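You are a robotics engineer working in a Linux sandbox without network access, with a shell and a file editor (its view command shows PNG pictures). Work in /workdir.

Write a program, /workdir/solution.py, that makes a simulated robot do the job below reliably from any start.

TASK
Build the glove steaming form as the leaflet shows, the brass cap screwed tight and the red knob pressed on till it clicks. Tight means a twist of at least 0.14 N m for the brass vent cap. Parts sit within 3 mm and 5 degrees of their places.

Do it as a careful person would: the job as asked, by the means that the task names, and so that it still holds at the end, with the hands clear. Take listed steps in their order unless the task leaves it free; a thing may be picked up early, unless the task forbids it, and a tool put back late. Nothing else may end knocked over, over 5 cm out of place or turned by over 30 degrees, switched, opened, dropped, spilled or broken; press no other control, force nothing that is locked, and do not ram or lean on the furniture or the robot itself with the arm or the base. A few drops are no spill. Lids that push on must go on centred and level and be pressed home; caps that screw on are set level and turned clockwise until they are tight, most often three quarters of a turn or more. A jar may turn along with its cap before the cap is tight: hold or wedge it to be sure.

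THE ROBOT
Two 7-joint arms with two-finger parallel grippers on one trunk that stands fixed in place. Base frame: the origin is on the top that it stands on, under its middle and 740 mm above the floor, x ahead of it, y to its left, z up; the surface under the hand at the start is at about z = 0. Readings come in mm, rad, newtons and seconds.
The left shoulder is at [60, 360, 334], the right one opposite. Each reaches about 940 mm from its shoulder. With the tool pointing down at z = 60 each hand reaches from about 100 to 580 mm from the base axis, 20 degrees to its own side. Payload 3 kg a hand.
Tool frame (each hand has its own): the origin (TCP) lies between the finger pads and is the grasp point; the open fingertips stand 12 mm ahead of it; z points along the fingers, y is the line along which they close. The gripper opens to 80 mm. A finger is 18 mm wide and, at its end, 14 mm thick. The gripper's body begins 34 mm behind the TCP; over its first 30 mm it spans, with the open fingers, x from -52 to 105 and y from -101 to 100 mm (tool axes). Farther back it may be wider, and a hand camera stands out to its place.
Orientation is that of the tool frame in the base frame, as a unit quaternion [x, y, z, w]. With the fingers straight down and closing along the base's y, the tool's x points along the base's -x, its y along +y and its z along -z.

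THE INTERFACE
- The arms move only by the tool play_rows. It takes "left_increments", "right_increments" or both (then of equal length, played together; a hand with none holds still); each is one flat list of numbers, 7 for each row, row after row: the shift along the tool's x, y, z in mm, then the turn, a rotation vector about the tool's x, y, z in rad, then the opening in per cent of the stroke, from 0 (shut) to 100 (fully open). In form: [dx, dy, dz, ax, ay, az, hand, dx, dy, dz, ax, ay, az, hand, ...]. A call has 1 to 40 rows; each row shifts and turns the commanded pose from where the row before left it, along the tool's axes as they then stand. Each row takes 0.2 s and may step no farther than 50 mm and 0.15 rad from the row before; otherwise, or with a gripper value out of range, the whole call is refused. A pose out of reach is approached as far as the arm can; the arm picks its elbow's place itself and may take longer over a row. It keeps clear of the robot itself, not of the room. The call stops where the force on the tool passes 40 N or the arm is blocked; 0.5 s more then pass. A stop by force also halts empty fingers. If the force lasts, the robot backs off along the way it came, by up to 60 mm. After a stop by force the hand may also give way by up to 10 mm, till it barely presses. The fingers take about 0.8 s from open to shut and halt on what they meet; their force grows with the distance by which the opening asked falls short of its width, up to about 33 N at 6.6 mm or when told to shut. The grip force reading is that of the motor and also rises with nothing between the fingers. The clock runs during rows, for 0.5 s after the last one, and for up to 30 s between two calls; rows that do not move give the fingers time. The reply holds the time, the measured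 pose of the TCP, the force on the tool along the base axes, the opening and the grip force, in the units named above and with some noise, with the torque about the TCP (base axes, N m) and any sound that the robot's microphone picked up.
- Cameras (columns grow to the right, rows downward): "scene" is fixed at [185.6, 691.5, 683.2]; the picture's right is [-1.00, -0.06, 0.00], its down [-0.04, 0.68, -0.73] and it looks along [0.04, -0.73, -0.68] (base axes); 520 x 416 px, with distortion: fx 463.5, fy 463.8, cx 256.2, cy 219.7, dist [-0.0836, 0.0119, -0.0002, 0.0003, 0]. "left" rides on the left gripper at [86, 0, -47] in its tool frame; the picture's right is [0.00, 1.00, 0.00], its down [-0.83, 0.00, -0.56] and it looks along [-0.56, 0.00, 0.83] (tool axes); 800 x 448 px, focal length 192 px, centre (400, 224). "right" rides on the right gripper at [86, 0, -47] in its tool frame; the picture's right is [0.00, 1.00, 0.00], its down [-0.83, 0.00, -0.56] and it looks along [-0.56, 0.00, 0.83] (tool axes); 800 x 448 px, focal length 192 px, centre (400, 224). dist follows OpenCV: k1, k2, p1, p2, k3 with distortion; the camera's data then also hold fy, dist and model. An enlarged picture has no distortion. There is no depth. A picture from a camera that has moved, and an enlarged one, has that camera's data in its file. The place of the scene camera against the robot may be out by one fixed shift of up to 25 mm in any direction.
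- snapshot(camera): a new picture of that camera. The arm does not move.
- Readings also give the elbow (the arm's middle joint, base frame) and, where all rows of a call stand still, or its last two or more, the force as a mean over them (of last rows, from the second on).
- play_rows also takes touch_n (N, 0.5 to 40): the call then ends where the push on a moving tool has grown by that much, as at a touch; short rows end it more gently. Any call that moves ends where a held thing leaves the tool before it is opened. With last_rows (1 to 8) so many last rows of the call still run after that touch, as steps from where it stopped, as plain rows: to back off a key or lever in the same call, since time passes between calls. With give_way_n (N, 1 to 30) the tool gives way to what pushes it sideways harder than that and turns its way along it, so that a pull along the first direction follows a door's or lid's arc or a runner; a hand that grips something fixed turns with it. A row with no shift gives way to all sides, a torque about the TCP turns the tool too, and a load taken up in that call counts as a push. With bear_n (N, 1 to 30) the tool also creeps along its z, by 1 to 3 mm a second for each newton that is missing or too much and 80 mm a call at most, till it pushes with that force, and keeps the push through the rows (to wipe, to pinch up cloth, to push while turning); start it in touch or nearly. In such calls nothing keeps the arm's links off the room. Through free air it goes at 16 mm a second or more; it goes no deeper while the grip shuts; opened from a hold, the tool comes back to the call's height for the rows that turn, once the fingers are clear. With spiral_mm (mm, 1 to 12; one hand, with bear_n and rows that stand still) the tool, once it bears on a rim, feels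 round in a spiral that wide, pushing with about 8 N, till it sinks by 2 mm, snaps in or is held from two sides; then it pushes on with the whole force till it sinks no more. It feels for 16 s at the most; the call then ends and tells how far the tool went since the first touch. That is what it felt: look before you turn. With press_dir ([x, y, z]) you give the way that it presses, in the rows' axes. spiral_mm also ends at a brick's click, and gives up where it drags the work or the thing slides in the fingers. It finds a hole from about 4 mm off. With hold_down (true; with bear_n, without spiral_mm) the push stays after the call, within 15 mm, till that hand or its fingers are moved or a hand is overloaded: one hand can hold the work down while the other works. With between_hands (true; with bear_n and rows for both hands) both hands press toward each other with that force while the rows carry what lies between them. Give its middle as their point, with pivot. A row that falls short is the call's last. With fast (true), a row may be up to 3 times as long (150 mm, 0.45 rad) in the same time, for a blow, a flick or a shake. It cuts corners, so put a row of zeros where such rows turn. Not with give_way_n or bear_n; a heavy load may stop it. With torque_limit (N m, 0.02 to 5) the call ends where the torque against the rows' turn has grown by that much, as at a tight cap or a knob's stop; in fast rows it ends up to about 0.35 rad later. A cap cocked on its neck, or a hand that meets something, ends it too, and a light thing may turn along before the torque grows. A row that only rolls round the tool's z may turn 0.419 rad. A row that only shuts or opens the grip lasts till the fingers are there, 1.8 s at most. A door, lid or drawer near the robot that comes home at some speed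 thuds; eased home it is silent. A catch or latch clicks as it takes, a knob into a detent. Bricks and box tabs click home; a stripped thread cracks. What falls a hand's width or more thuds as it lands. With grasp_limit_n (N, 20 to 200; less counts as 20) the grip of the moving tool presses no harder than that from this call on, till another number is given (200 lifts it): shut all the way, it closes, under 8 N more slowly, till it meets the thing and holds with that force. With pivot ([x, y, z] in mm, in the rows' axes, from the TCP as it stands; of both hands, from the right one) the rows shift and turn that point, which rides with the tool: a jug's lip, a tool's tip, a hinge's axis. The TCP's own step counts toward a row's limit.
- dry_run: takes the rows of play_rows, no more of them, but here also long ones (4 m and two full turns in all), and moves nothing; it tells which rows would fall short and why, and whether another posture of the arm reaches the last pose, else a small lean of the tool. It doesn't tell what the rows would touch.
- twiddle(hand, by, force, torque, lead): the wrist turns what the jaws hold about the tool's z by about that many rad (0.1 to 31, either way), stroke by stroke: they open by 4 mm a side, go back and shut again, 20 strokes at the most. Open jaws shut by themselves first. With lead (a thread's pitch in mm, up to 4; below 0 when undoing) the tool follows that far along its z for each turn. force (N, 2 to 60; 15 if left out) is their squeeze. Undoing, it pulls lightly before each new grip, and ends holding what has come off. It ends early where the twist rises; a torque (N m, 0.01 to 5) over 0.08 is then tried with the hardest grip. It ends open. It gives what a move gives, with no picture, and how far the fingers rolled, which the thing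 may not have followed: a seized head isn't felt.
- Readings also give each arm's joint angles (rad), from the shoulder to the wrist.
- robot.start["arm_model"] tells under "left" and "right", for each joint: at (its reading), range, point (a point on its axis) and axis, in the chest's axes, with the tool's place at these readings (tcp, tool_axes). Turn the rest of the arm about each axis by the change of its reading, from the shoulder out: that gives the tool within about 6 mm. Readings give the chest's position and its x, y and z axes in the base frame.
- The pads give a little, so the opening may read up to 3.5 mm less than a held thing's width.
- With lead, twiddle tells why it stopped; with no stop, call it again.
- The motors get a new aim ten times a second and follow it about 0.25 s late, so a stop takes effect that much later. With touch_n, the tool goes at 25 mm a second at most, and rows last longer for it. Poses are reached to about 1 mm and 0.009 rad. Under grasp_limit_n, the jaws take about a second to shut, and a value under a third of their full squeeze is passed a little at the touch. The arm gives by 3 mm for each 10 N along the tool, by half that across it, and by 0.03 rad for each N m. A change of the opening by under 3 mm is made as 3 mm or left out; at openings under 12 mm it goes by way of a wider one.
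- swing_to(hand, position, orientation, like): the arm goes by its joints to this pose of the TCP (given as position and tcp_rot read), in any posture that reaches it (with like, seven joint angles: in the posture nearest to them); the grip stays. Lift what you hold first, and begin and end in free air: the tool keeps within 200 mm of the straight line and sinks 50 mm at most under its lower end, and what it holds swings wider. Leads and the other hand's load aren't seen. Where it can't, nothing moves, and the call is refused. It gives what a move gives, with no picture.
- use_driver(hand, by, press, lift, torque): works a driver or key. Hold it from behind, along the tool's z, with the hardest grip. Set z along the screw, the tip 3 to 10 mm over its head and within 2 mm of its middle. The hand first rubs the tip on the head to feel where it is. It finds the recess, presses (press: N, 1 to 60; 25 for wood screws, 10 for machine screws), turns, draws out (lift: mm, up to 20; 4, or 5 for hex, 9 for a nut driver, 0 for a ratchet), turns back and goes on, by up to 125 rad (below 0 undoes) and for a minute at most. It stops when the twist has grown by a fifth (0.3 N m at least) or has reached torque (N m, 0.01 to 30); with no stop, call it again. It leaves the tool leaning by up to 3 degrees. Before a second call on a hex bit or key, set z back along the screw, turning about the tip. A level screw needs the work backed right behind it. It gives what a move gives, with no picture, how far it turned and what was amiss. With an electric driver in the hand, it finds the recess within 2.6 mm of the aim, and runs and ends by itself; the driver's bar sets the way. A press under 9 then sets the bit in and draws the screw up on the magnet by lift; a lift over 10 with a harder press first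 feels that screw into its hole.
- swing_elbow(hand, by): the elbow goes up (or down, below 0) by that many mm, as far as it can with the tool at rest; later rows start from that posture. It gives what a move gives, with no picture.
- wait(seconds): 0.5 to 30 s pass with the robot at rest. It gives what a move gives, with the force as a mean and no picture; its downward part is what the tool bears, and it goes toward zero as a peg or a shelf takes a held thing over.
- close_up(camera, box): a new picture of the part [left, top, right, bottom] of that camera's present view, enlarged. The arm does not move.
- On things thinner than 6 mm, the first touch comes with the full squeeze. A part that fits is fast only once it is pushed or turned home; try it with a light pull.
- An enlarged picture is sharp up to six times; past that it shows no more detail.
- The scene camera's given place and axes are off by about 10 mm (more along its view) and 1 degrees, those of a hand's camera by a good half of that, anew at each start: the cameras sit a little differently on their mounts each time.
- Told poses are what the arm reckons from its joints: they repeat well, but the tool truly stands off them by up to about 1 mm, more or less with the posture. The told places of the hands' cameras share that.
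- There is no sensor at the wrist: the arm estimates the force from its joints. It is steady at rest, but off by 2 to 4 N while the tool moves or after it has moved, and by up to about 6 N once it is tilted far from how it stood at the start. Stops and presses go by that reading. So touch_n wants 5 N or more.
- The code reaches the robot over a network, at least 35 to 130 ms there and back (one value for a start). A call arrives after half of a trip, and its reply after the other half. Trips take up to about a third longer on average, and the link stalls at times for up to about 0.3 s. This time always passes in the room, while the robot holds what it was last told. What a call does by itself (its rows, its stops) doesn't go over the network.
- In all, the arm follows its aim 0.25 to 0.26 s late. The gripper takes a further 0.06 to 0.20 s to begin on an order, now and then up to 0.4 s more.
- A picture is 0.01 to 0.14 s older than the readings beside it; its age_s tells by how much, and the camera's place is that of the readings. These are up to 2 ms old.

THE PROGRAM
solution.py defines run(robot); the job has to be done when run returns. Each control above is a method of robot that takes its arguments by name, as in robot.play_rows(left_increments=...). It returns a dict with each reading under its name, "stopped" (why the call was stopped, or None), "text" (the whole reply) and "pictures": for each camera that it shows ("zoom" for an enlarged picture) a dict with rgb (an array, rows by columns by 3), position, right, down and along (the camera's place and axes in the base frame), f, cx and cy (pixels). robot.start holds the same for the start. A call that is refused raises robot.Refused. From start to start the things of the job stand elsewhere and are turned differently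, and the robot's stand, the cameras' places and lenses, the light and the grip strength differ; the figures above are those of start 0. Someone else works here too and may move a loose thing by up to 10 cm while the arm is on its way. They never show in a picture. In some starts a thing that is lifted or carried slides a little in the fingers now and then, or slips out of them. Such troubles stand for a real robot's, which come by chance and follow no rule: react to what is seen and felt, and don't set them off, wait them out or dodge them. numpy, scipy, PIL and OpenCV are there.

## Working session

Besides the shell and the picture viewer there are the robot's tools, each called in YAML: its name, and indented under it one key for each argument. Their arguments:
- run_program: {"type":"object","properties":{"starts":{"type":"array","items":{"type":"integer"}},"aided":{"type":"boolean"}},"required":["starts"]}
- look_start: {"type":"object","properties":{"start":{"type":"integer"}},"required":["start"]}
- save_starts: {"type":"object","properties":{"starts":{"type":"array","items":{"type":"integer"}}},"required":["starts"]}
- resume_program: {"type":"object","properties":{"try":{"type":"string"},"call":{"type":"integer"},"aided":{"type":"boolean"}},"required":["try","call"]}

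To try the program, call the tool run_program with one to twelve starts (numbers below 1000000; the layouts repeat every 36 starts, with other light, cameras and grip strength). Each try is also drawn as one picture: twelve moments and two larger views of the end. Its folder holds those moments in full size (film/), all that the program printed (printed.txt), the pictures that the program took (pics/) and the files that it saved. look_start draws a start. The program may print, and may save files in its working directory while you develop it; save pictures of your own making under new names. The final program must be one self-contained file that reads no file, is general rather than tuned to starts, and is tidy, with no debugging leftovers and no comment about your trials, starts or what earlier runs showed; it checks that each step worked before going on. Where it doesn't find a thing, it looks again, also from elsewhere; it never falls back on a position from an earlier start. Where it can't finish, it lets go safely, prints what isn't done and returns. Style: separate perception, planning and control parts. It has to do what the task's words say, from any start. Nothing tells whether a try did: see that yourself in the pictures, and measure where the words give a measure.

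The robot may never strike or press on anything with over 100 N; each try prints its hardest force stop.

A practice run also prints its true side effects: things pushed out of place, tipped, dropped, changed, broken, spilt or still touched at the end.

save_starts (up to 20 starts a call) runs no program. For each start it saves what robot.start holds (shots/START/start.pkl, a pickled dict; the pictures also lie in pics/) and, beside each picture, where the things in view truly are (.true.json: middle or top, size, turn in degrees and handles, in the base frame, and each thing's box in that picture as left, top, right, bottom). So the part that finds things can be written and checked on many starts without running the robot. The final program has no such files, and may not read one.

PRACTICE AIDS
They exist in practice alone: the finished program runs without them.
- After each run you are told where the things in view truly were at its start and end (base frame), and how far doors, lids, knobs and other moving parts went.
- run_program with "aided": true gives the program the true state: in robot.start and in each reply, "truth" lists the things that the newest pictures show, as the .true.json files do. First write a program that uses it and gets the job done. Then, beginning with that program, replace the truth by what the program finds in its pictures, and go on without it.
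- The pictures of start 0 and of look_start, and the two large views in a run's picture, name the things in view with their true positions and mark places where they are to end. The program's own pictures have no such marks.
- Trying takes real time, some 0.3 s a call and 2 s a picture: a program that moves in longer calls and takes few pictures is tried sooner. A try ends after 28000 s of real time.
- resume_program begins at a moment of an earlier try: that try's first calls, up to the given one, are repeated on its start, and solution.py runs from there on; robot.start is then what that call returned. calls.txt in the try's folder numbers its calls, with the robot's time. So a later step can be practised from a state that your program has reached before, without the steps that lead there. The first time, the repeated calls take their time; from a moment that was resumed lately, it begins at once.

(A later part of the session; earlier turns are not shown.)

run_program:
  starts: [203,204,205,206,207,208,209,210,211,212,213,214]

```text
start 203: the program ran to its end; ended at 688 s after 458 calls; force stops 0; side effects: none; picture: runs/064_start203/film.png
truly, at the start (base frame, mm): glove form base middle [409.0, -42.0, 49.0], turned -178.0 degrees; cuff block middle [301.0, 233.0, 23.0], turned 127.0 degrees; palm plate middle [378.0, 171.0, 41.0], turned 80.0 degrees; medium finger middle [350.0, -360.0, 46.0], turned -90.0 degrees; long finger middle [350.0, -180.0, 53.0], turned -90.0 degrees; medium finger middle [350.0, -270.0, 46.0], turned -90.0 degrees; short finger middle [419.0, -167.0, 31.0], turned 17.0 degrees; thick thumb middle [420.0, -369.0, 11.0], turned 120.0 degrees; valve knob middle [169.0, -263.0, 9.0], turned -110.0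 degrees; brass vent cap middle [229.0, 22.0, 8.0], turned 25.0 degrees; banded glove pair middle [590.0, -329.0, 30.0], turned -86.0 degrees; banded glove pair middle [591.0, -331.0, 10.0], turned -84.0 degrees; banded glove pair middle [582.0, -486.0, 30.0], turned -91.0 degrees; banded glove pair middle [577.0, -479.0, 10.0], turned -97.0 degrees; leaflet middle [574.0, 307.0, 133.0], turned -96.0 degrees; finger rack middle [350.0, -270.0, 11.0], turned -90.0 degrees
truly, at the end (base frame, mm): glove form base middle [409.0, -42.0, 49.0], turned -178.0 degrees; cuff block middle [410.0, -92.0, 47.0], turned -177.0 degrees; palm plate middle [423.0, -91.0, 110.0], turned -177.0 degrees; medium finger middle [441.0, -91.0, 175.0], turned -116.0 degrees; long finger middle [420.0, -92.0, 182.0], turned -42.0 degrees; medium finger middle [401.0, -93.0, 175.0], turned -57.0 degrees; short finger middle [381.0, -93.0, 166.0], turned 108.0 degrees; thick thumb middle [464.0, -89.0, 128.0], turned -50.0 degrees; valve knob middle [475.0, 1.0, 41.0], turned 103.0 degrees; brass vent cap middle [339.0, -5.0, 38.0], turned 12.0 degrees
The form is built.

start 204: the program ran to its end; ended at 603 s after 414 calls; force stops 0; side effects: none; picture: runs/064_start204/film.png
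truly, at the start (base frame, mm): glove form base middle [330.0, -19.0, 49.0], turned -45.0 degrees; cuff block middle [150.0, 59.0, 23.0], turned -79.0 degrees; palm plate middle [375.0, 255.0, 41.0], turned -90.0 degrees; medium finger middle [414.0, -370.0, 46.0], turned -62.0 degrees; long finger middle [329.0, -211.0, 53.0], turned -62.0 degrees; medium finger middle [371.0, -290.0, 46.0], turned -62.0 degrees; short finger middle [150.0, -122.0, 31.0], turned 174.0 degrees; thick thumb middle [147.0, -32.0, 11.0], turned 68.0 degrees; valve knob middle [81.0, -156.0, 9.0], turned -79.0 degrees; brass vent cap middle [102.0, -101.0, 8.0], turned 119.0 degrees; finger rack middle [371.0, -290.0, 11.0], turned -62.0 degrees; banded glove pair middle [590.0, -329.0, 30.0], turned -86.0 degrees; leaflet middle [594.0, 229.0, 133.0], turned -91.0 degrees; banded glove pair middle [591.0, -330.0, 10.0], turned -84.0 degrees; banded glove pair middle [582.0, -485.0, 30.0], turned -91.0 degrees; banded glove pair middle [577.0, -478.0, 10.0], turned -97.0 degrees
truly, at the end (base frame, mm): glove form base middle [330.0, -19.0, 49.0], turned -45.0 degrees; cuff block middle [365.0, 17.0, 47.0], turned -45.0 degrees; palm plate middle [356.0, 25.0, 110.0], turned -45.0 degrees; medium finger middle [344.0, 38.0, 175.0], turned 122.0 degrees; long finger middle [358.0, 24.0, 182.0], turned -14.0 degrees; medium finger middle [372.0, 9.0, 175.0], turned -29.0 degrees; short finger middle [386.0, -5.0, 166.0], turned 129.0 degrees; thick thumb middle [326.0, 55.0, 128.0], turned 60.0 degrees; valve knob middle [254.0, 0.0, 41.0], turned -78.0 degrees; brass vent cap middle [350.0, -95.0, 38.0], turned 150.0 degrees
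The form is built.

start 205: the program ran to its end; ended at 647 s after 432 calls; force stops 1, the hardest at 40 N; side effects: none; picture: runs/064_start205/film.png
truly, at the start (base frame, mm): glove form base middle [390.0, 59.0, 49.0], turned -177.0 degrees; palm plate middle [317.0, 264.0, 41.0], turned -31.0 degrees; medium finger middle [295.0, -247.0, 46.0], turned -88.0 degrees; long finger middle [288.0, -67.0, 53.0], turned -88.0 degrees; medium finger middle [291.0, -157.0, 46.0], turned -88.0 degrees; short finger middle [246.0, 37.0, 31.0], turned -137.0 degrees; thick thumb middle [191.0, -206.0, 11.0], turned 82.0 degrees; valve knob middle [270.0, 178.0, 9.0], turned 104.0 degrees; brass vent cap middle [390.0, -335.0, 8.0], turned 4.0 degrees; leaflet middle [531.0, 401.0, 133.0], turned -80.0 degrees; banded glove pair middle [590.0, -229.0, 30.0], turned -86.0 degrees; banded glove pair middle [591.0, -230.0, 10.0], turned -84.0 degrees; finger rack middle [291.0, -157.0, 11.0], turned -88.0 degrees; banded glove pair middle [582.0, -385.0, 30.0], turned -91.0 degrees; banded glove pair middle [577.0, -378.0, 10.0], turned -97.0 degrees
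truly, at the end (base frame, mm): glove form base middle [390.0, 59.0, 49.0], turned -177.0 degrees; cuff block middle [393.0, 8.0, 47.0], turned -177.0 degrees; palm plate middle [405.0, 9.0, 110.0], turned -177.0 degrees; medium finger middle [423.0, 10.0, 175.0], turned 124.0 degrees; long finger middle [403.0, 9.0, 182.0], turned -71.0 degrees; medium finger middle [383.0, 9.0, 175.0], turned -117.0 degrees; short finger middle [362.0, 7.0, 166.0], turned -75.0 degrees; thick thumb middle [447.0, 12.0, 128.0], turned -38.0 degrees; brass vent cap middle [320.0, 95.0, 38.0], turned 38.0 degrees
The form is built.

start 206: the program ran to its end; ended at 730 s after 451 calls; force stops 0; side effects: none; picture: runs/064_start206/film.png
truly, at the start (base frame, mm): glove form base middle [187.0, 9.0, 49.0], turned 91.0 degrees; cuff block middle [370.0, 179.0, 23.0], turned -97.0 degrees; palm plate middle [208.0, 202.0, 41.0], turned -50.0 degrees; medium finger middle [309.0, -285.0, 46.0], turned -104.0 degrees; long finger middle [352.0, -111.0, 53.0], turned -104.0 degrees; medium finger middle [330.0, -198.0, 46.0], turned -104.0 degrees; short finger middle [96.0, -127.0, 31.0], turned 129.0 degrees; thick thumb middle [178.0, -274.0, 11.0], turned -121.0 degrees; valve knob middle [411.0, -42.0, 9.0], turned -23.0 degrees; brass vent cap middle [374.0, 31.0, 8.0], turned -111.0 degrees; banded glove pair middle [590.0, -329.0, 30.0], turned -86.0 degrees; leaflet middle [516.0, 258.0, 133.0], turned -89.0 degrees; banded glove pair middle [591.0, -331.0, 10.0], turned -84.0 degrees; banded glove pair middle [582.0, -486.0, 30.0], turned -91.0 degrees; banded glove pair middle [577.0, -479.0, 10.0], turned -97.0 degrees; finger rack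 middle [330.0, -198.0, 11.0], turned -104.0 degrees
truly, at the end (base frame, mm): glove form base middle [187.0, 9.0, 49.0], turned 91.0 degrees; cuff block middle [137.0, 8.0, 47.0], turned 90.0 degrees; palm plate middle [137.0, -4.0, 110.0], turned 91.0 degrees; medium finger middle [137.0, -22.0, 175.0], turned -178.0 degrees; long finger middle [137.0, -2.0, 182.0], turned -134.0 degrees; medium finger middle [137.0, 19.0, 175.0], turned -119.0 degrees; short finger middle [137.0, 39.0, 166.0], turned 99.0 degrees; thick thumb middle [138.0, -45.0, 128.0], turned -173.0 degrees; valve knob middle [228.0, -59.0, 41.0], turned -98.0 degrees; brass vent cap middle [226.0, 77.0, 38.0], turned -65.0 degrees
The form is built.

start 207: the program ran to its end; ended at 628 s after 420 calls; force stops 0; side effects: none; picture: runs/064_start207/film.png
truly, at the start (base frame, mm): glove form base middle [337.0, 168.0, 49.0], turned 51.0 degrees; cuff block middle [328.0, 360.0, 23.0], turned -55.0 degrees; palm plate middle [414.0, 371.0, 41.0], turned 96.0 degrees; medium finger middle [269.0, -200.0, 46.0], turned -102.0 degrees; long finger middle [305.0, -24.0, 53.0], turned -102.0 degrees; medium finger middle [287.0, -112.0, 46.0], turned -102.0 degrees; short finger middle [351.0, -350.0, 31.0], turned -81.0 degrees; thick thumb middle [112.0, -121.0, 11.0], turned 164.0 degrees; valve knob middle [399.0, -314.0, 9.0], turned -143.0 degrees; brass vent cap middle [140.0, 142.0, 8.0], turned -5.0 degrees; leaflet middle [577.0, 440.0, 133.0], turned -88.0 degrees; banded glove pair middle [590.0, -229.0, 30.0], turned -86.0 degrees; banded glove pair middle [582.0, -386.0, 30.0], turned -91.0 degrees; banded glove pair middle [591.0, -231.0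, 10.0], turned -84.0 degrees; banded glove pair middle [577.0, -379.0, 10.0], turned -97.0 degrees; finger rack middle [287.0, -112.0, 11.0], turned -102.0 degrees
truly, at the end (base frame, mm): glove form base middle [337.0, 168.0, 49.0], turned 51.0 degrees; cuff block middle [299.0, 199.0, 47.0], turned 51.0 degrees; palm plate middle [291.0, 190.0, 110.0], turned 50.0 degrees; medium finger middle [305.0, 207.0, 175.0], turned -39.0 degrees; long finger middle [292.0, 192.0, 182.0], turned -99.0 degrees; medium finger middle [280.0, 176.0, 175.0], turned -129.0 degrees; short finger middle [318.0, 222.0, 166.0], turned 150.0 degrees; thick thumb middle [264.0, 158.0, 128.0], turned 157.0 degrees; valve knob middle [326.0, 90.0, 41.0], turned 87.0 degrees; brass vent cap middle [411.0, 196.0, 38.0], turned -13.0 degrees
The form is built.

start 208: the program ran to its end; ended at 743 s after 511 calls; force stops 0; side effects: none; picture: runs/064_start208/film.png
truly, at the start (base frame, mm): glove form base middle [175.0, -16.0, 49.0], turned 13.0 degrees; cuff block middle [180.0, 181.0, 23.0], turned 88.0 degrees; palm plate middle [442.0, 23.0, 41.0], turned -152.0 degrees; medium finger middle [350.0, -360.0, 46.0], turned -90.0 degrees; long finger middle [350.0, -180.0, 53.0], turned -90.0 degrees; medium finger middle [350.0, -270.0, 46.0], turned -90.0 degrees; short finger middle [286.0, -324.0, 31.0], turned 60.0 degrees; thick thumb middle [264.0, -240.0, 11.0], turned -12.0 degrees; valve knob middle [199.0, -174.0, 9.0], turned 17.0 degrees; brass vent cap middle [341.0, -81.0, 8.0], turned -162.0 degrees; banded glove pair middle [582.0, -485.0, 30.0], turned -91.0 degrees; banded glove pair middle [577.0, -478.0, 10.0], turned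 -97.0 degrees; banded glove pair middle [590.0, -329.0, 30.0], turned -86.0 degrees; banded glove pair middle [591.0, -330.0, 10.0], turned -84.0 degrees; finger rack middle [350.0, -270.0, 11.0], turned -90.0 degrees; leaflet middle [444.0, 348.0, 133.0], turned -89.0 degrees
truly, at the end (base frame, mm): glove form base middle [175.0, -16.0, 49.0], turned 13.0 degrees; cuff block middle [164.0, 32.0, 47.0], turned 13.0 degrees; palm plate middle [152.0, 30.0, 110.0], turned 12.0 degrees; medium finger middle [135.0, 26.0, 175.0], turned -122.0 degrees; long finger middle [154.0, 30.0, 182.0], turned -48.0 degrees; medium finger middle [174.0, 35.0, 175.0], turned 134.0 degrees; short finger middle [194.0, 39.0, 166.0], turned -96.0 degrees; thick thumb middle [111.0, 22.0, 128.0], turned -22.0 degrees; valve knob middle [117.0, -70.0, 41.0], turned -29.0 degrees; brass vent cap middle [250.0, -40.0, 38.0], turned -162.0 degrees
Trying again: the left hand was stopped: stopped in row 5 (left hand): the held thing left the tool; the commanded pose is now the measured one.
The form is built.

start 209: the program ran to its end; ended at 671 s after 452 calls; force stops 0; side effects: none; picture: runs/064_start209/film.png
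truly, at the start (base frame, mm): glove form base middle [224.0, -44.0, 49.0], turned 109.0 degrees; cuff block middle [376.0, 34.0, 23.0], turned -67.0 degrees; palm plate middle [373.0, 128.0, 41.0], turned 21.0 degrees; medium finger middle [394.0, -448.0, 46.0], turned -88.0 degrees; long finger middle [389.0, -268.0, 53.0], turned -88.0 degrees; medium finger middle [391.0, -358.0, 46.0], turned -88.0 degrees; short finger middle [331.0, -221.0, 31.0], turned 7.0 degrees; thick thumb middle [397.0, -119.0, 11.0], turned 96.0 degrees; valve knob middle [266.0, -281.0, 9.0], turned 88.0 degrees; brass vent cap middle [167.0, -276.0, 8.0], turned -77.0 degrees; banded glove pair middle [582.0, -535.0, 30.0], turned -91.0 degrees; finger rack middle [391.0, -358.0, 11.0], turned -88.0 degrees; banded glove pair middle [577.0, -528.0, 10.0], turned -97.0 degrees; leaflet middle [589.0, 229.0, 133.0], turned -97.0 degrees; banded glove pair middle [590.0, -379.0, 30.0], turned -86.0 degrees; banded glove pair middle [591.0, -380.0, 10.0], turned -84.0 degrees
truly, at the end (base frame, mm): glove form base middle [224.0, -44.0, 49.0], turned 109.0 degrees; cuff block middle [177.0, -60.0, 47.0], turned 109.0 degrees; palm plate middle [181.0, -72.0, 110.0], turned 109.0 degrees; medium finger middle [186.0, -88.0, 175.0], turned 127.0 degrees; long finger middle [180.0, -70.0, 182.0], turned -116.0 degrees; medium finger middle [173.0, -50.0, 175.0], turned -114.0 degrees; short finger middle [167.0, -31.0, 166.0], turned -45.0 degrees; thick thumb middle [194.0, -110.0, 128.0], turned -147.0 degrees; valve knob middle [284.0, -96.0, 41.0], turned 102.0 degrees; brass vent cap middle [240.0, 33.0, 38.0], turned -147.0 degrees
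Trying again: no cap was found.
Trying again: the left hand was stopped: stopped in row 5 (left hand): the held thing left the tool; the commanded pose is now the measured one.
The form is built.

start 210: the program ran to its end; ended at 745 s after 514 calls; force stops 1, the hardest at 40 N; side effects: none; picture: runs/064_start210/film.png
truly, at the start (base frame, mm): glove form base middle [183.0, 8.0, 49.0], turned 17.0 degrees; cuff block middle [358.0, 44.0, 23.0], turned -125.0 degrees; palm plate middle [216.0, 217.0, 41.0], turned -51.0 degrees; medium finger middle [310.0, -431.0, 46.0], turned -91.0 degrees; long finger middle [313.0, -251.0, 53.0], turned -91.0 degrees; medium finger middle [312.0, -341.0, 46.0], turned -91.0 degrees; short finger middle [57.0, -132.0, 31.0], turned -61.0 degrees; thick thumb middle [160.0, -267.0, 11.0], turned 94.0 degrees; valve knob middle [477.0, -250.0, 9.0], turned 70.0 degrees; brass vent cap middle [248.0, -161.0, 8.0], turned 100.0 degrees; banded glove pair middle [540.0, -379.0, 30.0], turned -86.0 degrees; banded glove pair middle [532.0, -536.0, 30.0], turned -91.0 degrees; banded glove pair middle [541.0, -381.0, 10.0], turned -84.0 degrees; banded glove pair middle [527.0, -528.0, 10.0], turned -97.0 degrees; leaflet middle [530.0, 269.0, 133.0], turned -88.0 degrees; finger rack middle [312.0, -341.0, 11.0], turned -91.0 degrees
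truly, at the end (base frame, mm): glove form base middle [183.0, 8.0, 49.0], turned 17.0 degrees; cuff block middle [167.0, 56.0, 47.0], turned 17.0 degrees; palm plate middle [156.0, 52.0, 110.0], turned 17.0 degrees; medium finger middle [139.0, 47.0, 175.0], turned 122.0 degrees; long finger middle [158.0, 53.0, 182.0], turned -88.0 degrees; medium finger middle [178.0, 59.0, 175.0], turned -147.0 degrees; short finger middle [197.0, 65.0, 166.0], turned -104.0 degrees; thick thumb middle [116.0, 40.0, 128.0], turned -133.0 degrees; valve knob middle [130.0, -50.0, 41.0], turned -94.0 degrees; brass vent cap middle [259.0, -10.0, 38.0], turned 104.0 degrees
Trying again: the thumb is not where it was.
Trying again: the short finger is not where it was.
The form is built.

start 211: the program ran to its end; ended at 677 s after 449 calls; force stops 0; side effects: none; picture: runs/064_start211/film.png
truly, at the start (base frame, mm): glove form base middle [417.0, -12.0, 49.0], turned -178.0 degrees; cuff block middle [342.0, 202.0, 23.0], turned -155.0 degrees; palm plate middle [223.0, 178.0, 41.0], turned -112.0 degrees; medium finger middle [353.0, -313.0, 46.0], turned -106.0 degrees; long finger middle [402.0, -140.0, 53.0], turned -106.0 degrees; medium finger middle [378.0, -226.0, 46.0], turned -106.0 degrees; short finger middle [196.0, -182.0, 31.0], turned -50.0 degrees; thick thumb middle [313.0, -427.0, 11.0], turned -114.0 degrees; valve knob middle [261.0, -116.0, 9.0], turned -16.0 degrees; brass vent cap middle [274.0, 28.0, 8.0], turned -166.0 degrees; banded glove pair middle [590.0, -329.0, 30.0], turned -86.0 degrees; leaflet middle [534.0, 376.0, 133.0], turned -88.0 degrees; finger rack middle [378.0, -226.0, 11.0], turned -106.0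 degrees; banded glove pair middle [591.0, -331.0, 10.0], turned -84.0 degrees; banded glove pair middle [582.0, -486.0, 30.0], turned -91.0 degrees; banded glove pair middle [577.0, -479.0, 10.0], turned -97.0 degrees
truly, at the end (base frame, mm): glove form base middle [417.0, -12.0, 49.0], turned -178.0 degrees; cuff block middle [420.0, -62.0, 47.0], turned -178.0 degrees; palm plate middle [432.0, -61.0, 110.0], turned -178.0 degrees; medium finger middle [450.0, -60.0, 175.0], turned -133.0 degrees; long finger middle [430.0, -62.0, 182.0], turned -55.0 degrees; medium finger middle [410.0, -62.0, 175.0], turned -104.0 degrees; short finger middle [390.0, -63.0, 166.0], turned 42.0 degrees; thick thumb middle [474.0, -60.0, 128.0], turned 43.0 degrees; valve knob middle [484.0, 31.0, 41.0], turned 17.0 degrees; brass vent cap middle [348.0, 25.0, 38.0], turned -134.0 degrees
The form is built.

start 212: the program ran to its end; ended at 637 s after 435 calls; force stops 0; side effects: none; picture: runs/064_start212/film.png
truly, at the start (base frame, mm): glove form base middle [364.0, 68.0, 49.0], turned 178.0 degrees; cuff block middle [299.0, 223.0, 23.0], turned 105.0 degrees; palm plate middle [192.0, 118.0, 41.0], turned 9.0 degrees; medium finger middle [347.0, -312.0, 46.0], turned -84.0 degrees; long finger middle [327.0, -133.0, 53.0], turned -84.0 degrees; medium finger middle [337.0, -222.0, 46.0], turned -84.0 degrees; short finger middle [311.0, -44.0, 31.0], turned 49.0 degrees; valve knob middle [210.0, 39.0, 9.0], turned 107.0 degrees; brass vent cap middle [424.0, -227.0, 8.0], turned 133.0 degrees; banded glove pair middle [590.0, -229.0, 30.0], turned -86.0 degrees; leaflet middle [564.0, 439.0, 133.0], turned -84.0 degrees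; banded glove pair middle [591.0, -231.0, 10.0], turned -84.0 degrees; banded glove pair middle [582.0, -386.0, 30.0], turned -91.0 degrees; banded glove pair middle [577.0, -379.0, 10.0], turned -97.0 degrees; finger rack middle [337.0, -222.0, 11.0], turned -84.0 degrees
truly, at the end (base frame, mm): glove form base middle [364.0, 68.0, 49.0], turned 178.0 degrees; palm plate middle [375.0, 17.0, 110.0], turned 178.0 degrees; medium finger middle [392.0, 16.0, 175.0], turned -61.0 degrees; long finger middle [372.0, 17.0, 182.0], turned 12.0 degrees; medium finger middle [352.0, 18.0, 175.0], turned -31.0 degrees; short finger middle [332.0, 18.0, 166.0], turned 46.0 degrees; valve knob middle [433.0, 105.0, 41.0], turned 135.0 degrees; brass vent cap middle [297.0, 110.0, 38.0], turned 117.0 degrees
Trying again: the knob is not where it was.
The form is built.

start 213: the program ran to its end; ended at 1640 s after 837 calls; force stops 0; side effects: none; picture: runs/064_start213/film.png
truly, at the start (base frame, mm): glove form base middle [244.0, 110.0, 49.0], turned -166.0 degrees; cuff block middle [182.0, 274.0, 23.0], turned -172.0 degrees; palm plate middle [306.0, 377.0, 41.0], turned -23.0 degrees; medium finger middle [324.0, -275.0, 46.0], turned -94.0 degrees; long finger middle [336.0, -95.0, 53.0], turned -94.0 degrees; medium finger middle [330.0, -185.0, 46.0], turned -94.0 degrees; short finger middle [515.0, 21.0, 31.0], turned -141.0 degrees; thick thumb middle [431.0, 5.0, 11.0], turned 26.0 degrees; valve knob middle [171.0, -166.0, 9.0], turned 6.0 degrees; brass vent cap middle [140.0, -265.0, 8.0], turned 39.0 degrees; leaflet middle [534.0, 354.0, 133.0], turned -71.0 degrees; banded glove pair middle [590.0, -229.0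, 30.0], turned -86.0 degrees; banded glove pair middle [591.0, -231.0, 10.0], turned -84.0 degrees; finger rack middle [330.0, -185.0, 11.0], turned -94.0 degrees; banded glove pair middle [582.0, -386.0, 30.0], turned -91.0 degrees; banded glove pair middle [577.0, -379.0, 10.0], turned -97.0 degrees
truly, at the end (base frame, mm): glove form base middle [244.0, 110.0, 49.0], turned -166.0 degrees; cuff block middle [256.0, 62.0, 47.0], turned -166.0 degrees; palm plate middle [268.0, 65.0, 110.0], turned -165.0 degrees; medium finger middle [324.0, -275.0, 46.0], turned -94.0 degrees; long finger middle [336.0, -95.0, 53.0], turned -94.0 degrees; medium finger middle [330.0, -185.0, 46.0], turned -94.0 degrees; short finger middle [515.0, 21.0, 31.0], turned -141.0 degrees; thick thumb middle [308.0, 76.0, 128.0], turned -56.0 degrees; valve knob middle [300.0, 165.0, 41.0], turned -41.0 degrees; brass vent cap middle [168.0, 133.0, 38.0], turned -78.0 degrees
Trying again: the cuff is not where it was.
Trying again: the thumb is not on the form.
Trying again: the thumb is not where it was.
Trying again: no hand can get at the thumb.
Trying again: no hand can get at the thumb.
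Trying again: no hand can get at the thumb.
Trying again: no hand can get at the thumb.
Trying again: no hand can get at the thumb.
Trying again: no hand can get at the thumb.
Trying again: no hand can get at the thumb.
Trying again: no hand can get at the thumb.
Trying again: the thumb is not where it was.
Trying again: no hand can get at the thumb.
Trying again: no thumb was found.
Trying again: no hand can get at the thumb.
Trying again: no hand can get at the thumb.
Trying again: no hand can get at the thumb.
Trying again: the thumb is not where it was.
Trying again: no hand can get at the thumb.
Trying again: no hand can get at the thumb.
Trying again: no hand can get at the thumb.
Stopped: no thumb was found. Not done: thumb, short finger, medium finger, medium finger, long finger.

start 214: the program ran to its end; ended at 745 s after 485 calls; force stops 1, the hardest at 40 N; side effects: none; picture: runs/064_start214/film.png
truly, at the start (base frame, mm): glove form base middle [294.0, 33.0, 49.0], turned -45.0 degrees; cuff block middle [125.0, 85.0, 23.0], turned -110.0 degrees; palm plate middle [289.0, 347.0, 41.0], turned -54.0 degrees; medium finger middle [373.0, -349.0, 46.0], turned -108.0 degrees; long finger middle [430.0, -178.0, 53.0], turned -108.0 degrees; medium finger middle [401.0, -263.0, 46.0], turned -108.0 degrees; short finger middle [184.0, -254.0, 31.0], turned -156.0 degrees; thick thumb middle [271.0, -167.0, 11.0], turned -82.0 degrees; brass vent cap middle [256.0, -406.0, 8.0], turned 92.0 degrees; banded glove pair middle [590.0, -329.0, 30.0], turned -86.0 degrees; leaflet middle [586.0, 213.0, 133.0], turned -93.0 degrees; banded glove pair middle [591.0, -331.0, 10.0], turned -84.0 degrees; banded glove pair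 middle [582.0, -486.0, 30.0], turned -91.0 degrees; finger rack middle [401.0, -263.0, 11.0], turned -108.0 degrees; banded glove pair middle [577.0, -479.0, 10.0], turned -97.0 degrees
truly, at the end (base frame, mm): glove form base middle [293.0, 33.0, 49.0], turned -45.0 degrees; cuff block middle [329.0, 68.0, 47.0], turned -45.0 degrees; palm plate middle [320.0, 77.0, 110.0], turned -45.0 degrees; medium finger middle [336.0, 61.0, 175.0], turned 13.0 degrees; long finger middle [321.0, 75.0, 182.0], turned -150.0 degrees; medium finger middle [307.0, 89.0, 175.0], turned -180.0 degrees; short finger middle [350.0, 47.0, 166.0], turned 146.0 degrees; thick thumb middle [290.0, 106.0, 128.0], turned -77.0 degrees; valve knob middle [217.0, 53.0, 41.0], turned -162.0 degrees; brass vent cap middle [313.0, -44.0, 38.0], turned 77.0 degrees
Trying again: the short finger is not where it was.
Trying again: no hand can get at the short finger.
The form is built.
```

```bash
cd /workdir; ls runs/064_start213; cat runs/064_start213/printed.txt | head -40; ls runs/064_start213/pics | wc -l
```

```text
calls.txt
film
film.png
pics
printed.txt
solution.py
Trying again: the cuff is not where it was.
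Trying again: the thumb is not on the form.
Trying again: the thumb is not where it was.
Trying again: no hand can get at the thumb.
Trying again: no hand can get at the thumb.
Trying again: no hand can get at the thumb.
Trying again: no hand can get at the thumb.
Trying again: no hand can get at the thumb.
Trying again: no hand can get at the thumb.
Trying again: no hand can get at the thumb.
Trying again: no hand can get at the thumb.
Trying again: the thumb is not where it was.
Trying again: no hand can get at the thumb.
Trying again: no thumb was found.
Trying again: no hand can get at the thumb.
Trying again: no hand can get at the thumb.
Trying again: no hand can get at the thumb.
Trying again: the thumb is not where it was.
Trying again: no hand can get at the thumb.
Trying again: no hand can get at the thumb.
Trying again: no hand can get at the thumb.
Stopped: no thumb was found. Not done: thumb, short finger, medium finger, medium finger, long finger.
838
```

View /workdir/runs/064_start213/film.png

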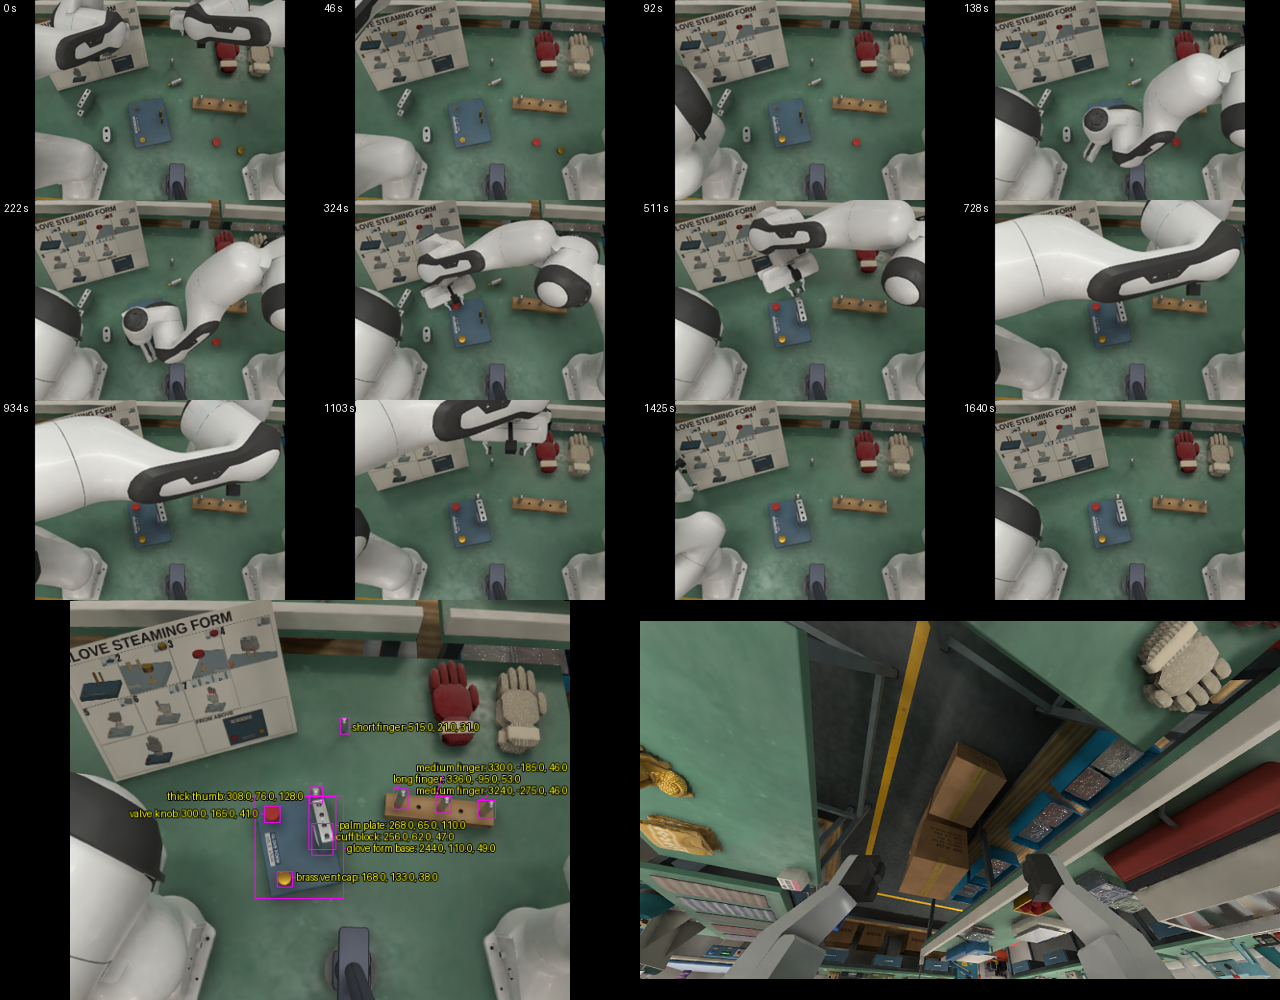

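View /workdir/runs/064_start205/film.png

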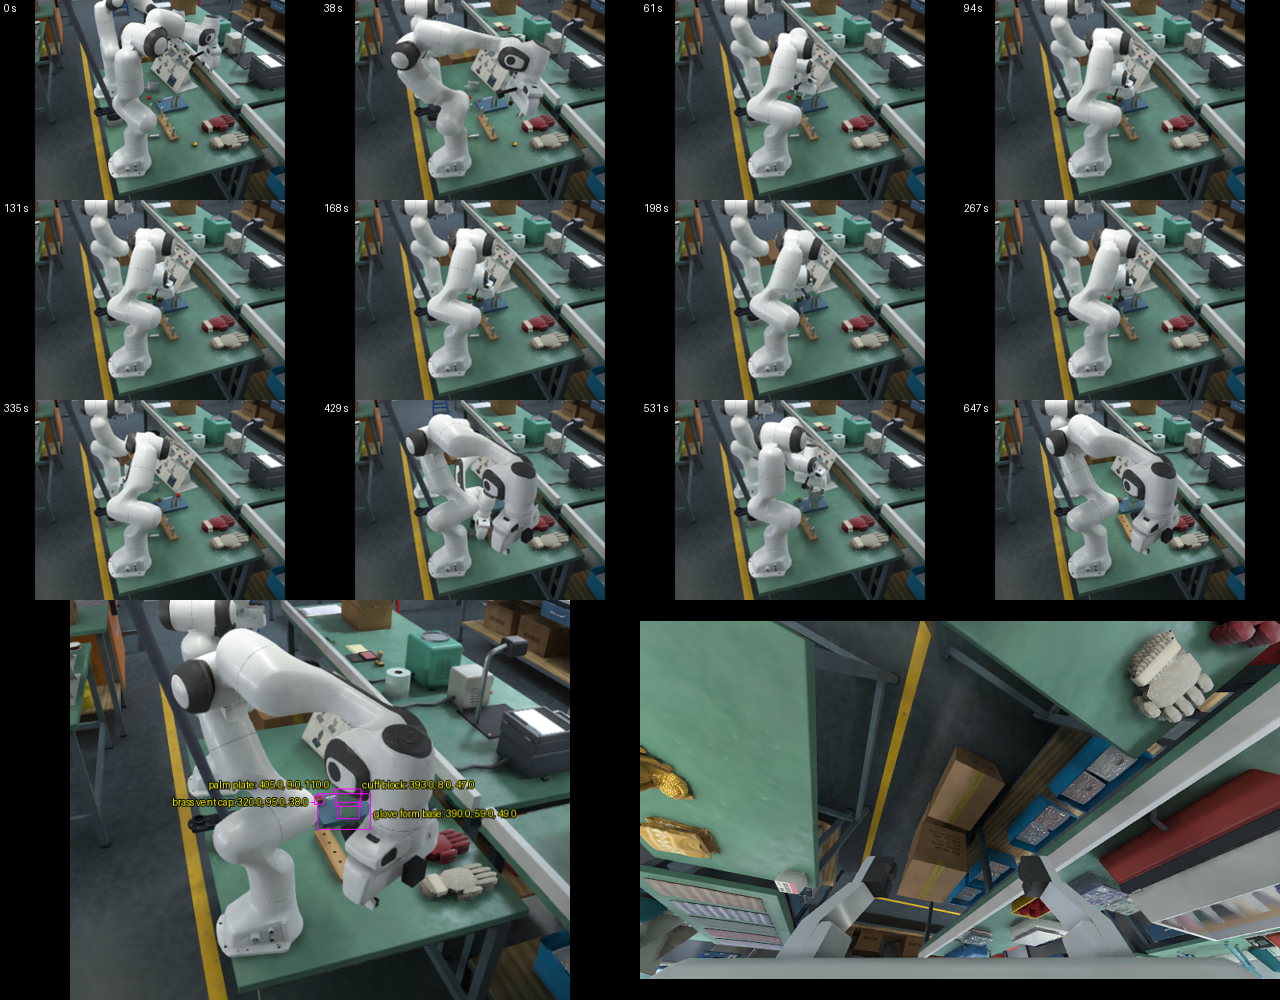

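View /workdir/runs/064_start212/film.png

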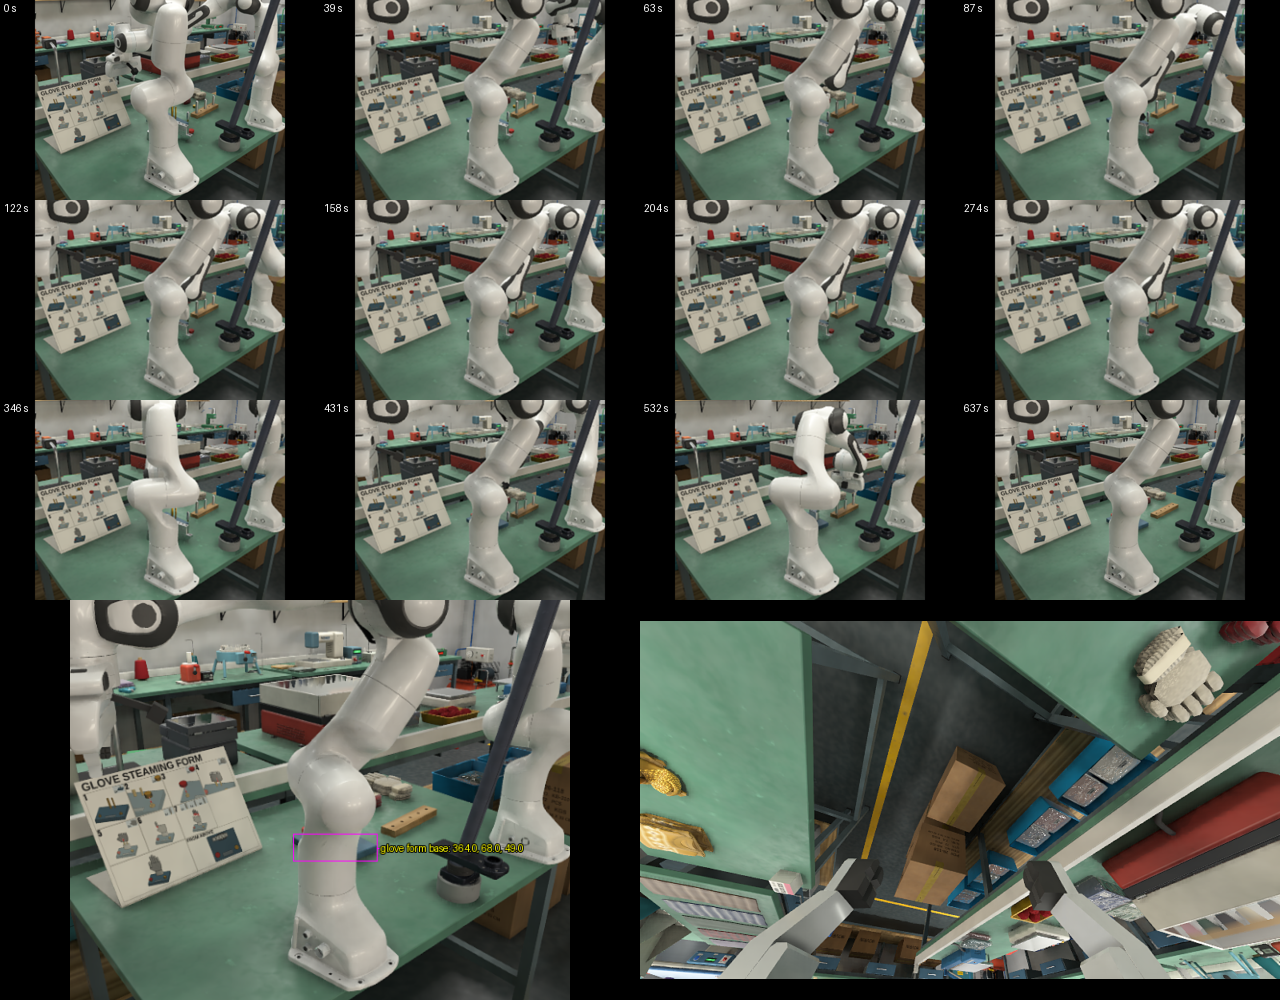

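```bash
cd /workdir; cmp solution.py runs/064_start213/solution.py && echo "solution.py is the tested file"; ls runs/064_start205/film runs/064_start212/film; head -3 runs/064_start205/calls.txt | cut -c1-200; for s in 205 210 214; do echo == $s; grep -n -i "force\b\|40 N\|click" runs/064_start$s/calls.txt | cut -c1-220 | head -6; done
```

```text
solution.py is the tested file
runs/064_start205/film:
00_0s.png
01_38s.png
02_61s.png
03_94s.png
04_131s.png
05_168s.png
06_198s.png
07_267s.png
08_335s.png
09_429s.png
10_531s.png
11_647s.png

runs/064_start212/film:
00_0s.png
01_39s.png
02_63s.png
03_87s.png
04_122s.png
05_158s.png
06_204s.png
07_274s.png
08_346s.png
09_431s.png
10_532s.png
11_637s.png
1 1.8 s play_rows
2 2.7 s play_rows
3 2.8 s close_up
== 205
== 210
== 214
```

```bash
cd /workdir; timeout 40 python - <<'E'
import glob
from PIL import Image, ImageDraw
W=Image.new("RGB",(1600,1200))
for r,s in enumerate((205,212)):
    fs=sorted(glob.glob(f"runs/064_start{s}/pics/*.png"))
    fs=[f for f in fs if 'scene' not in f][-8:]
    for i,f in enumerate(fs):
        im=Image.open(f).convert("RGB"); im.thumbnail((400,300))
        ImageDraw.Draw(im).text((3,3),f"{s} {f.split('/')[-1]}",fill=(255,255,0))
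        W.paste(im,((i%4)*400,r*600+(i//4)*300))
W.save("dev/m.png")
E
```

```text
(no output)
```

View /workdir/dev/m.png

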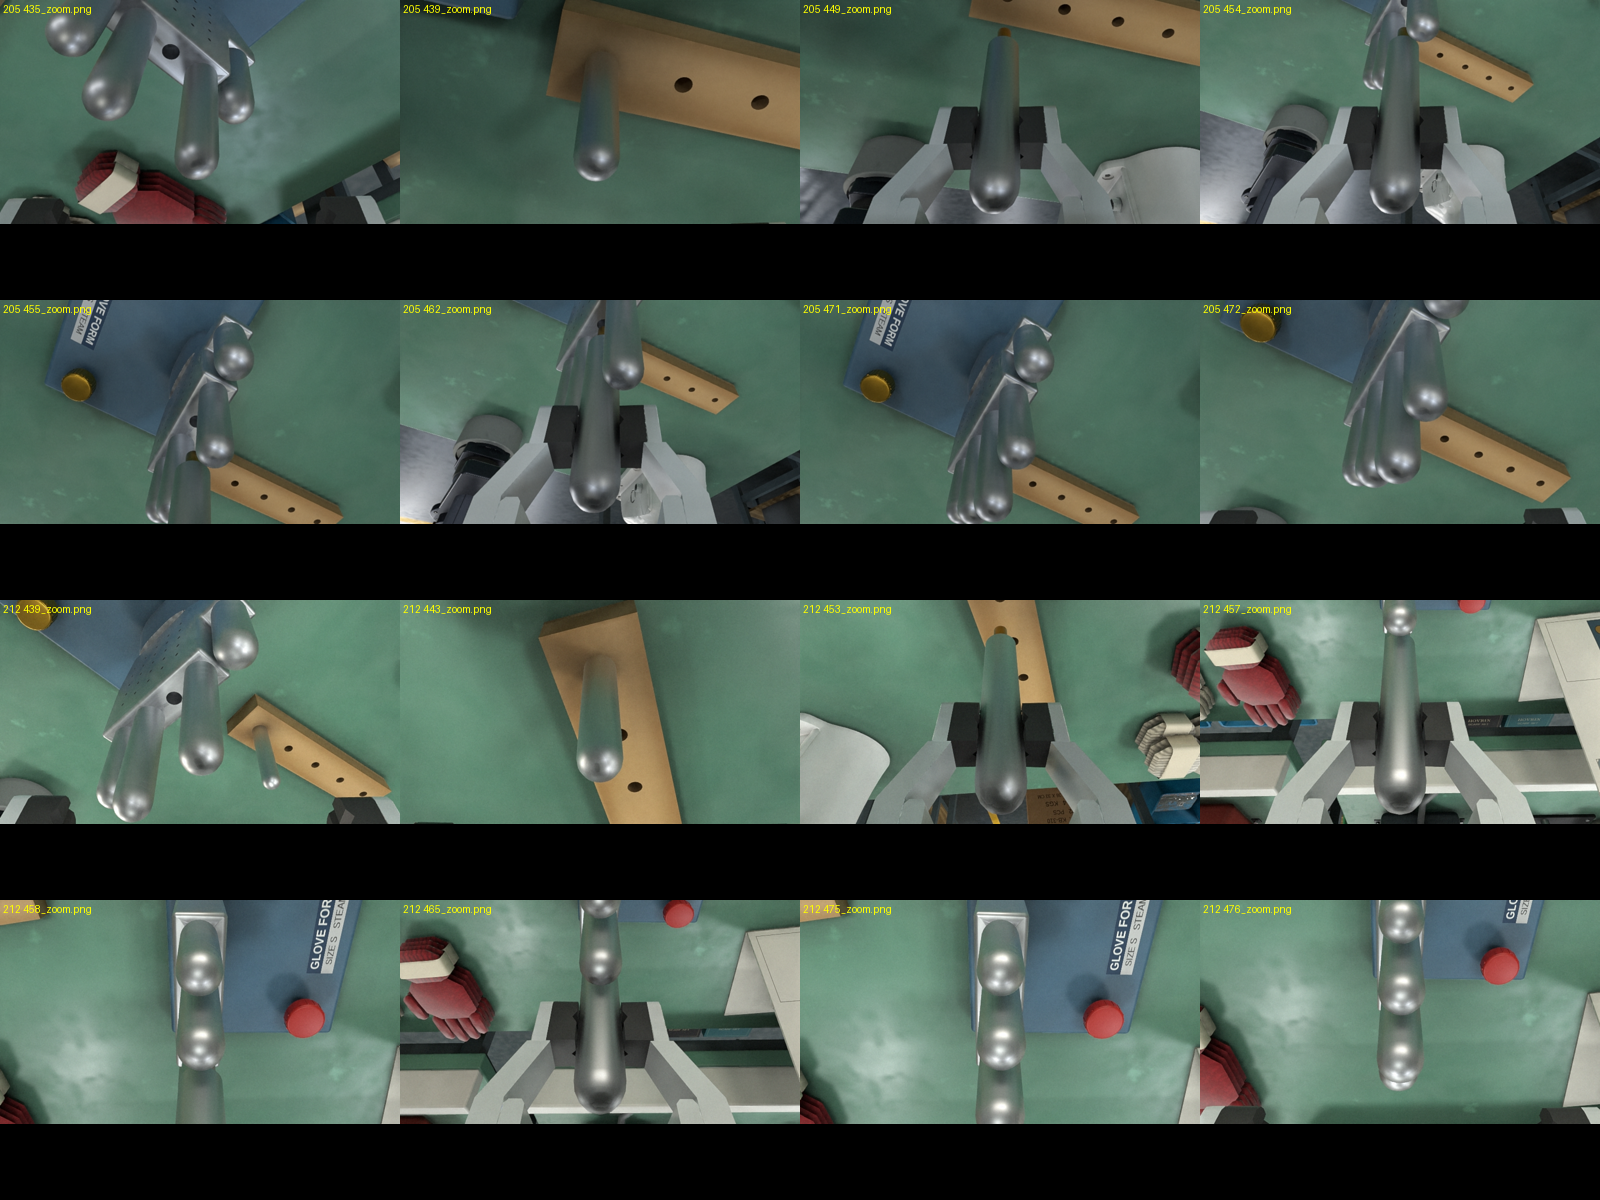

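```bash
cd /workdir; timeout 40 python - <<'E'
import glob, numpy as np
from PIL import Image, ImageDraw
fs=[f for f in sorted(glob.glob("runs/064_start205/pics/*.png")) if 'scene' not in f]
keep=[]
for f in fs:
    a=np.asarray(Image.open(f).convert("RGB")).astype(int)
    red=((a[...,0]>130)&(a[...,0]>2.1*a[...,1])&(a[...,0]>2.1*a[...,2])).sum()
    blue=((a[...,2]>a[...,0]+25)&(a[...,2]>a[...,1]+8)).mean()
    if red>500 and blue>0.06: keep.append(f)
keep=keep[-12:]
W=Image.new("RGB",(1600,690))
for i,f in enumerate(keep):
    im=Image.open(f).convert("RGB"); im.thumbnail((400,230))
    ImageDraw.Draw(im).text((3,3),f.split('/')[-1],fill=(255,255,0)); W.paste(im,((i%4)*400,(i//4)*230))
W.save("dev/m.png")
E
```

```text
(no output)
```

View /workdir/dev/m.png

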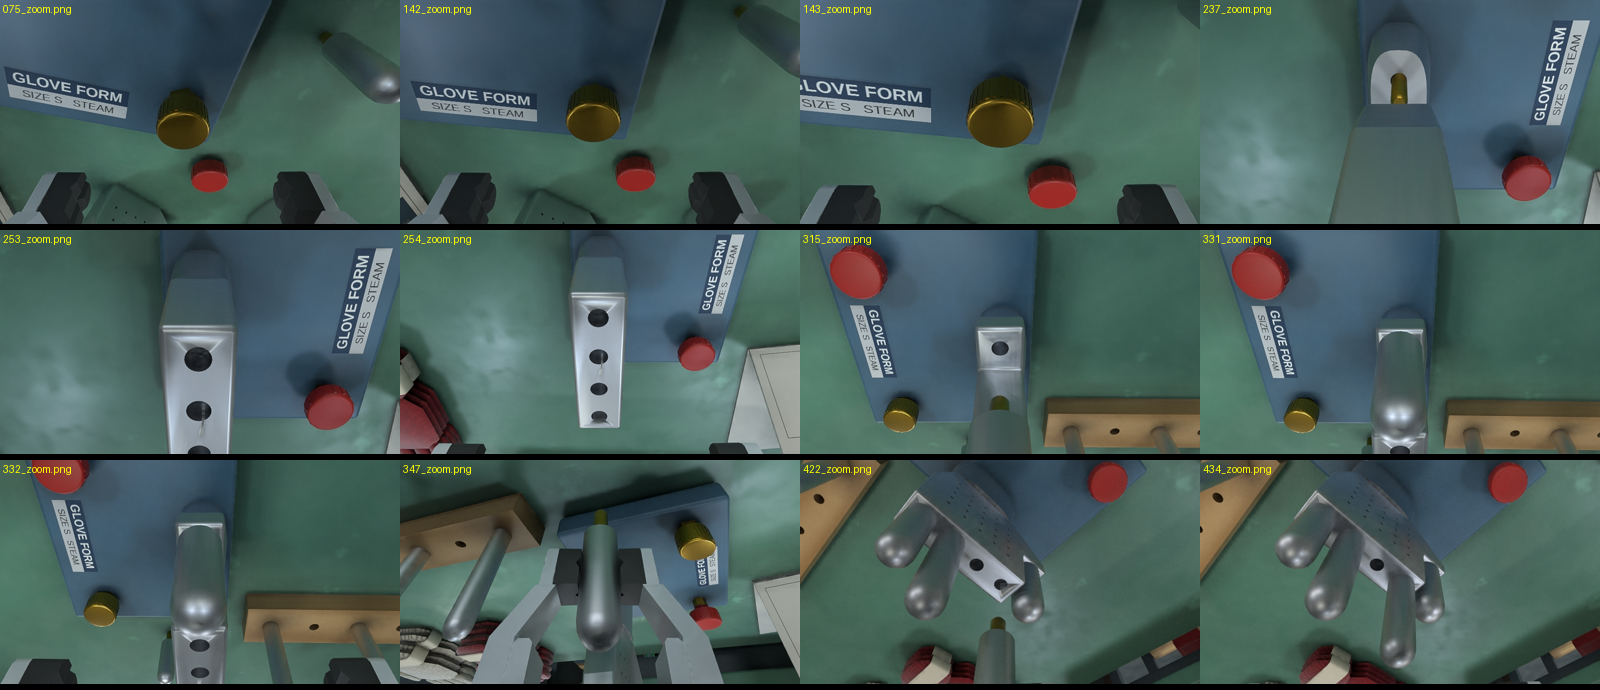

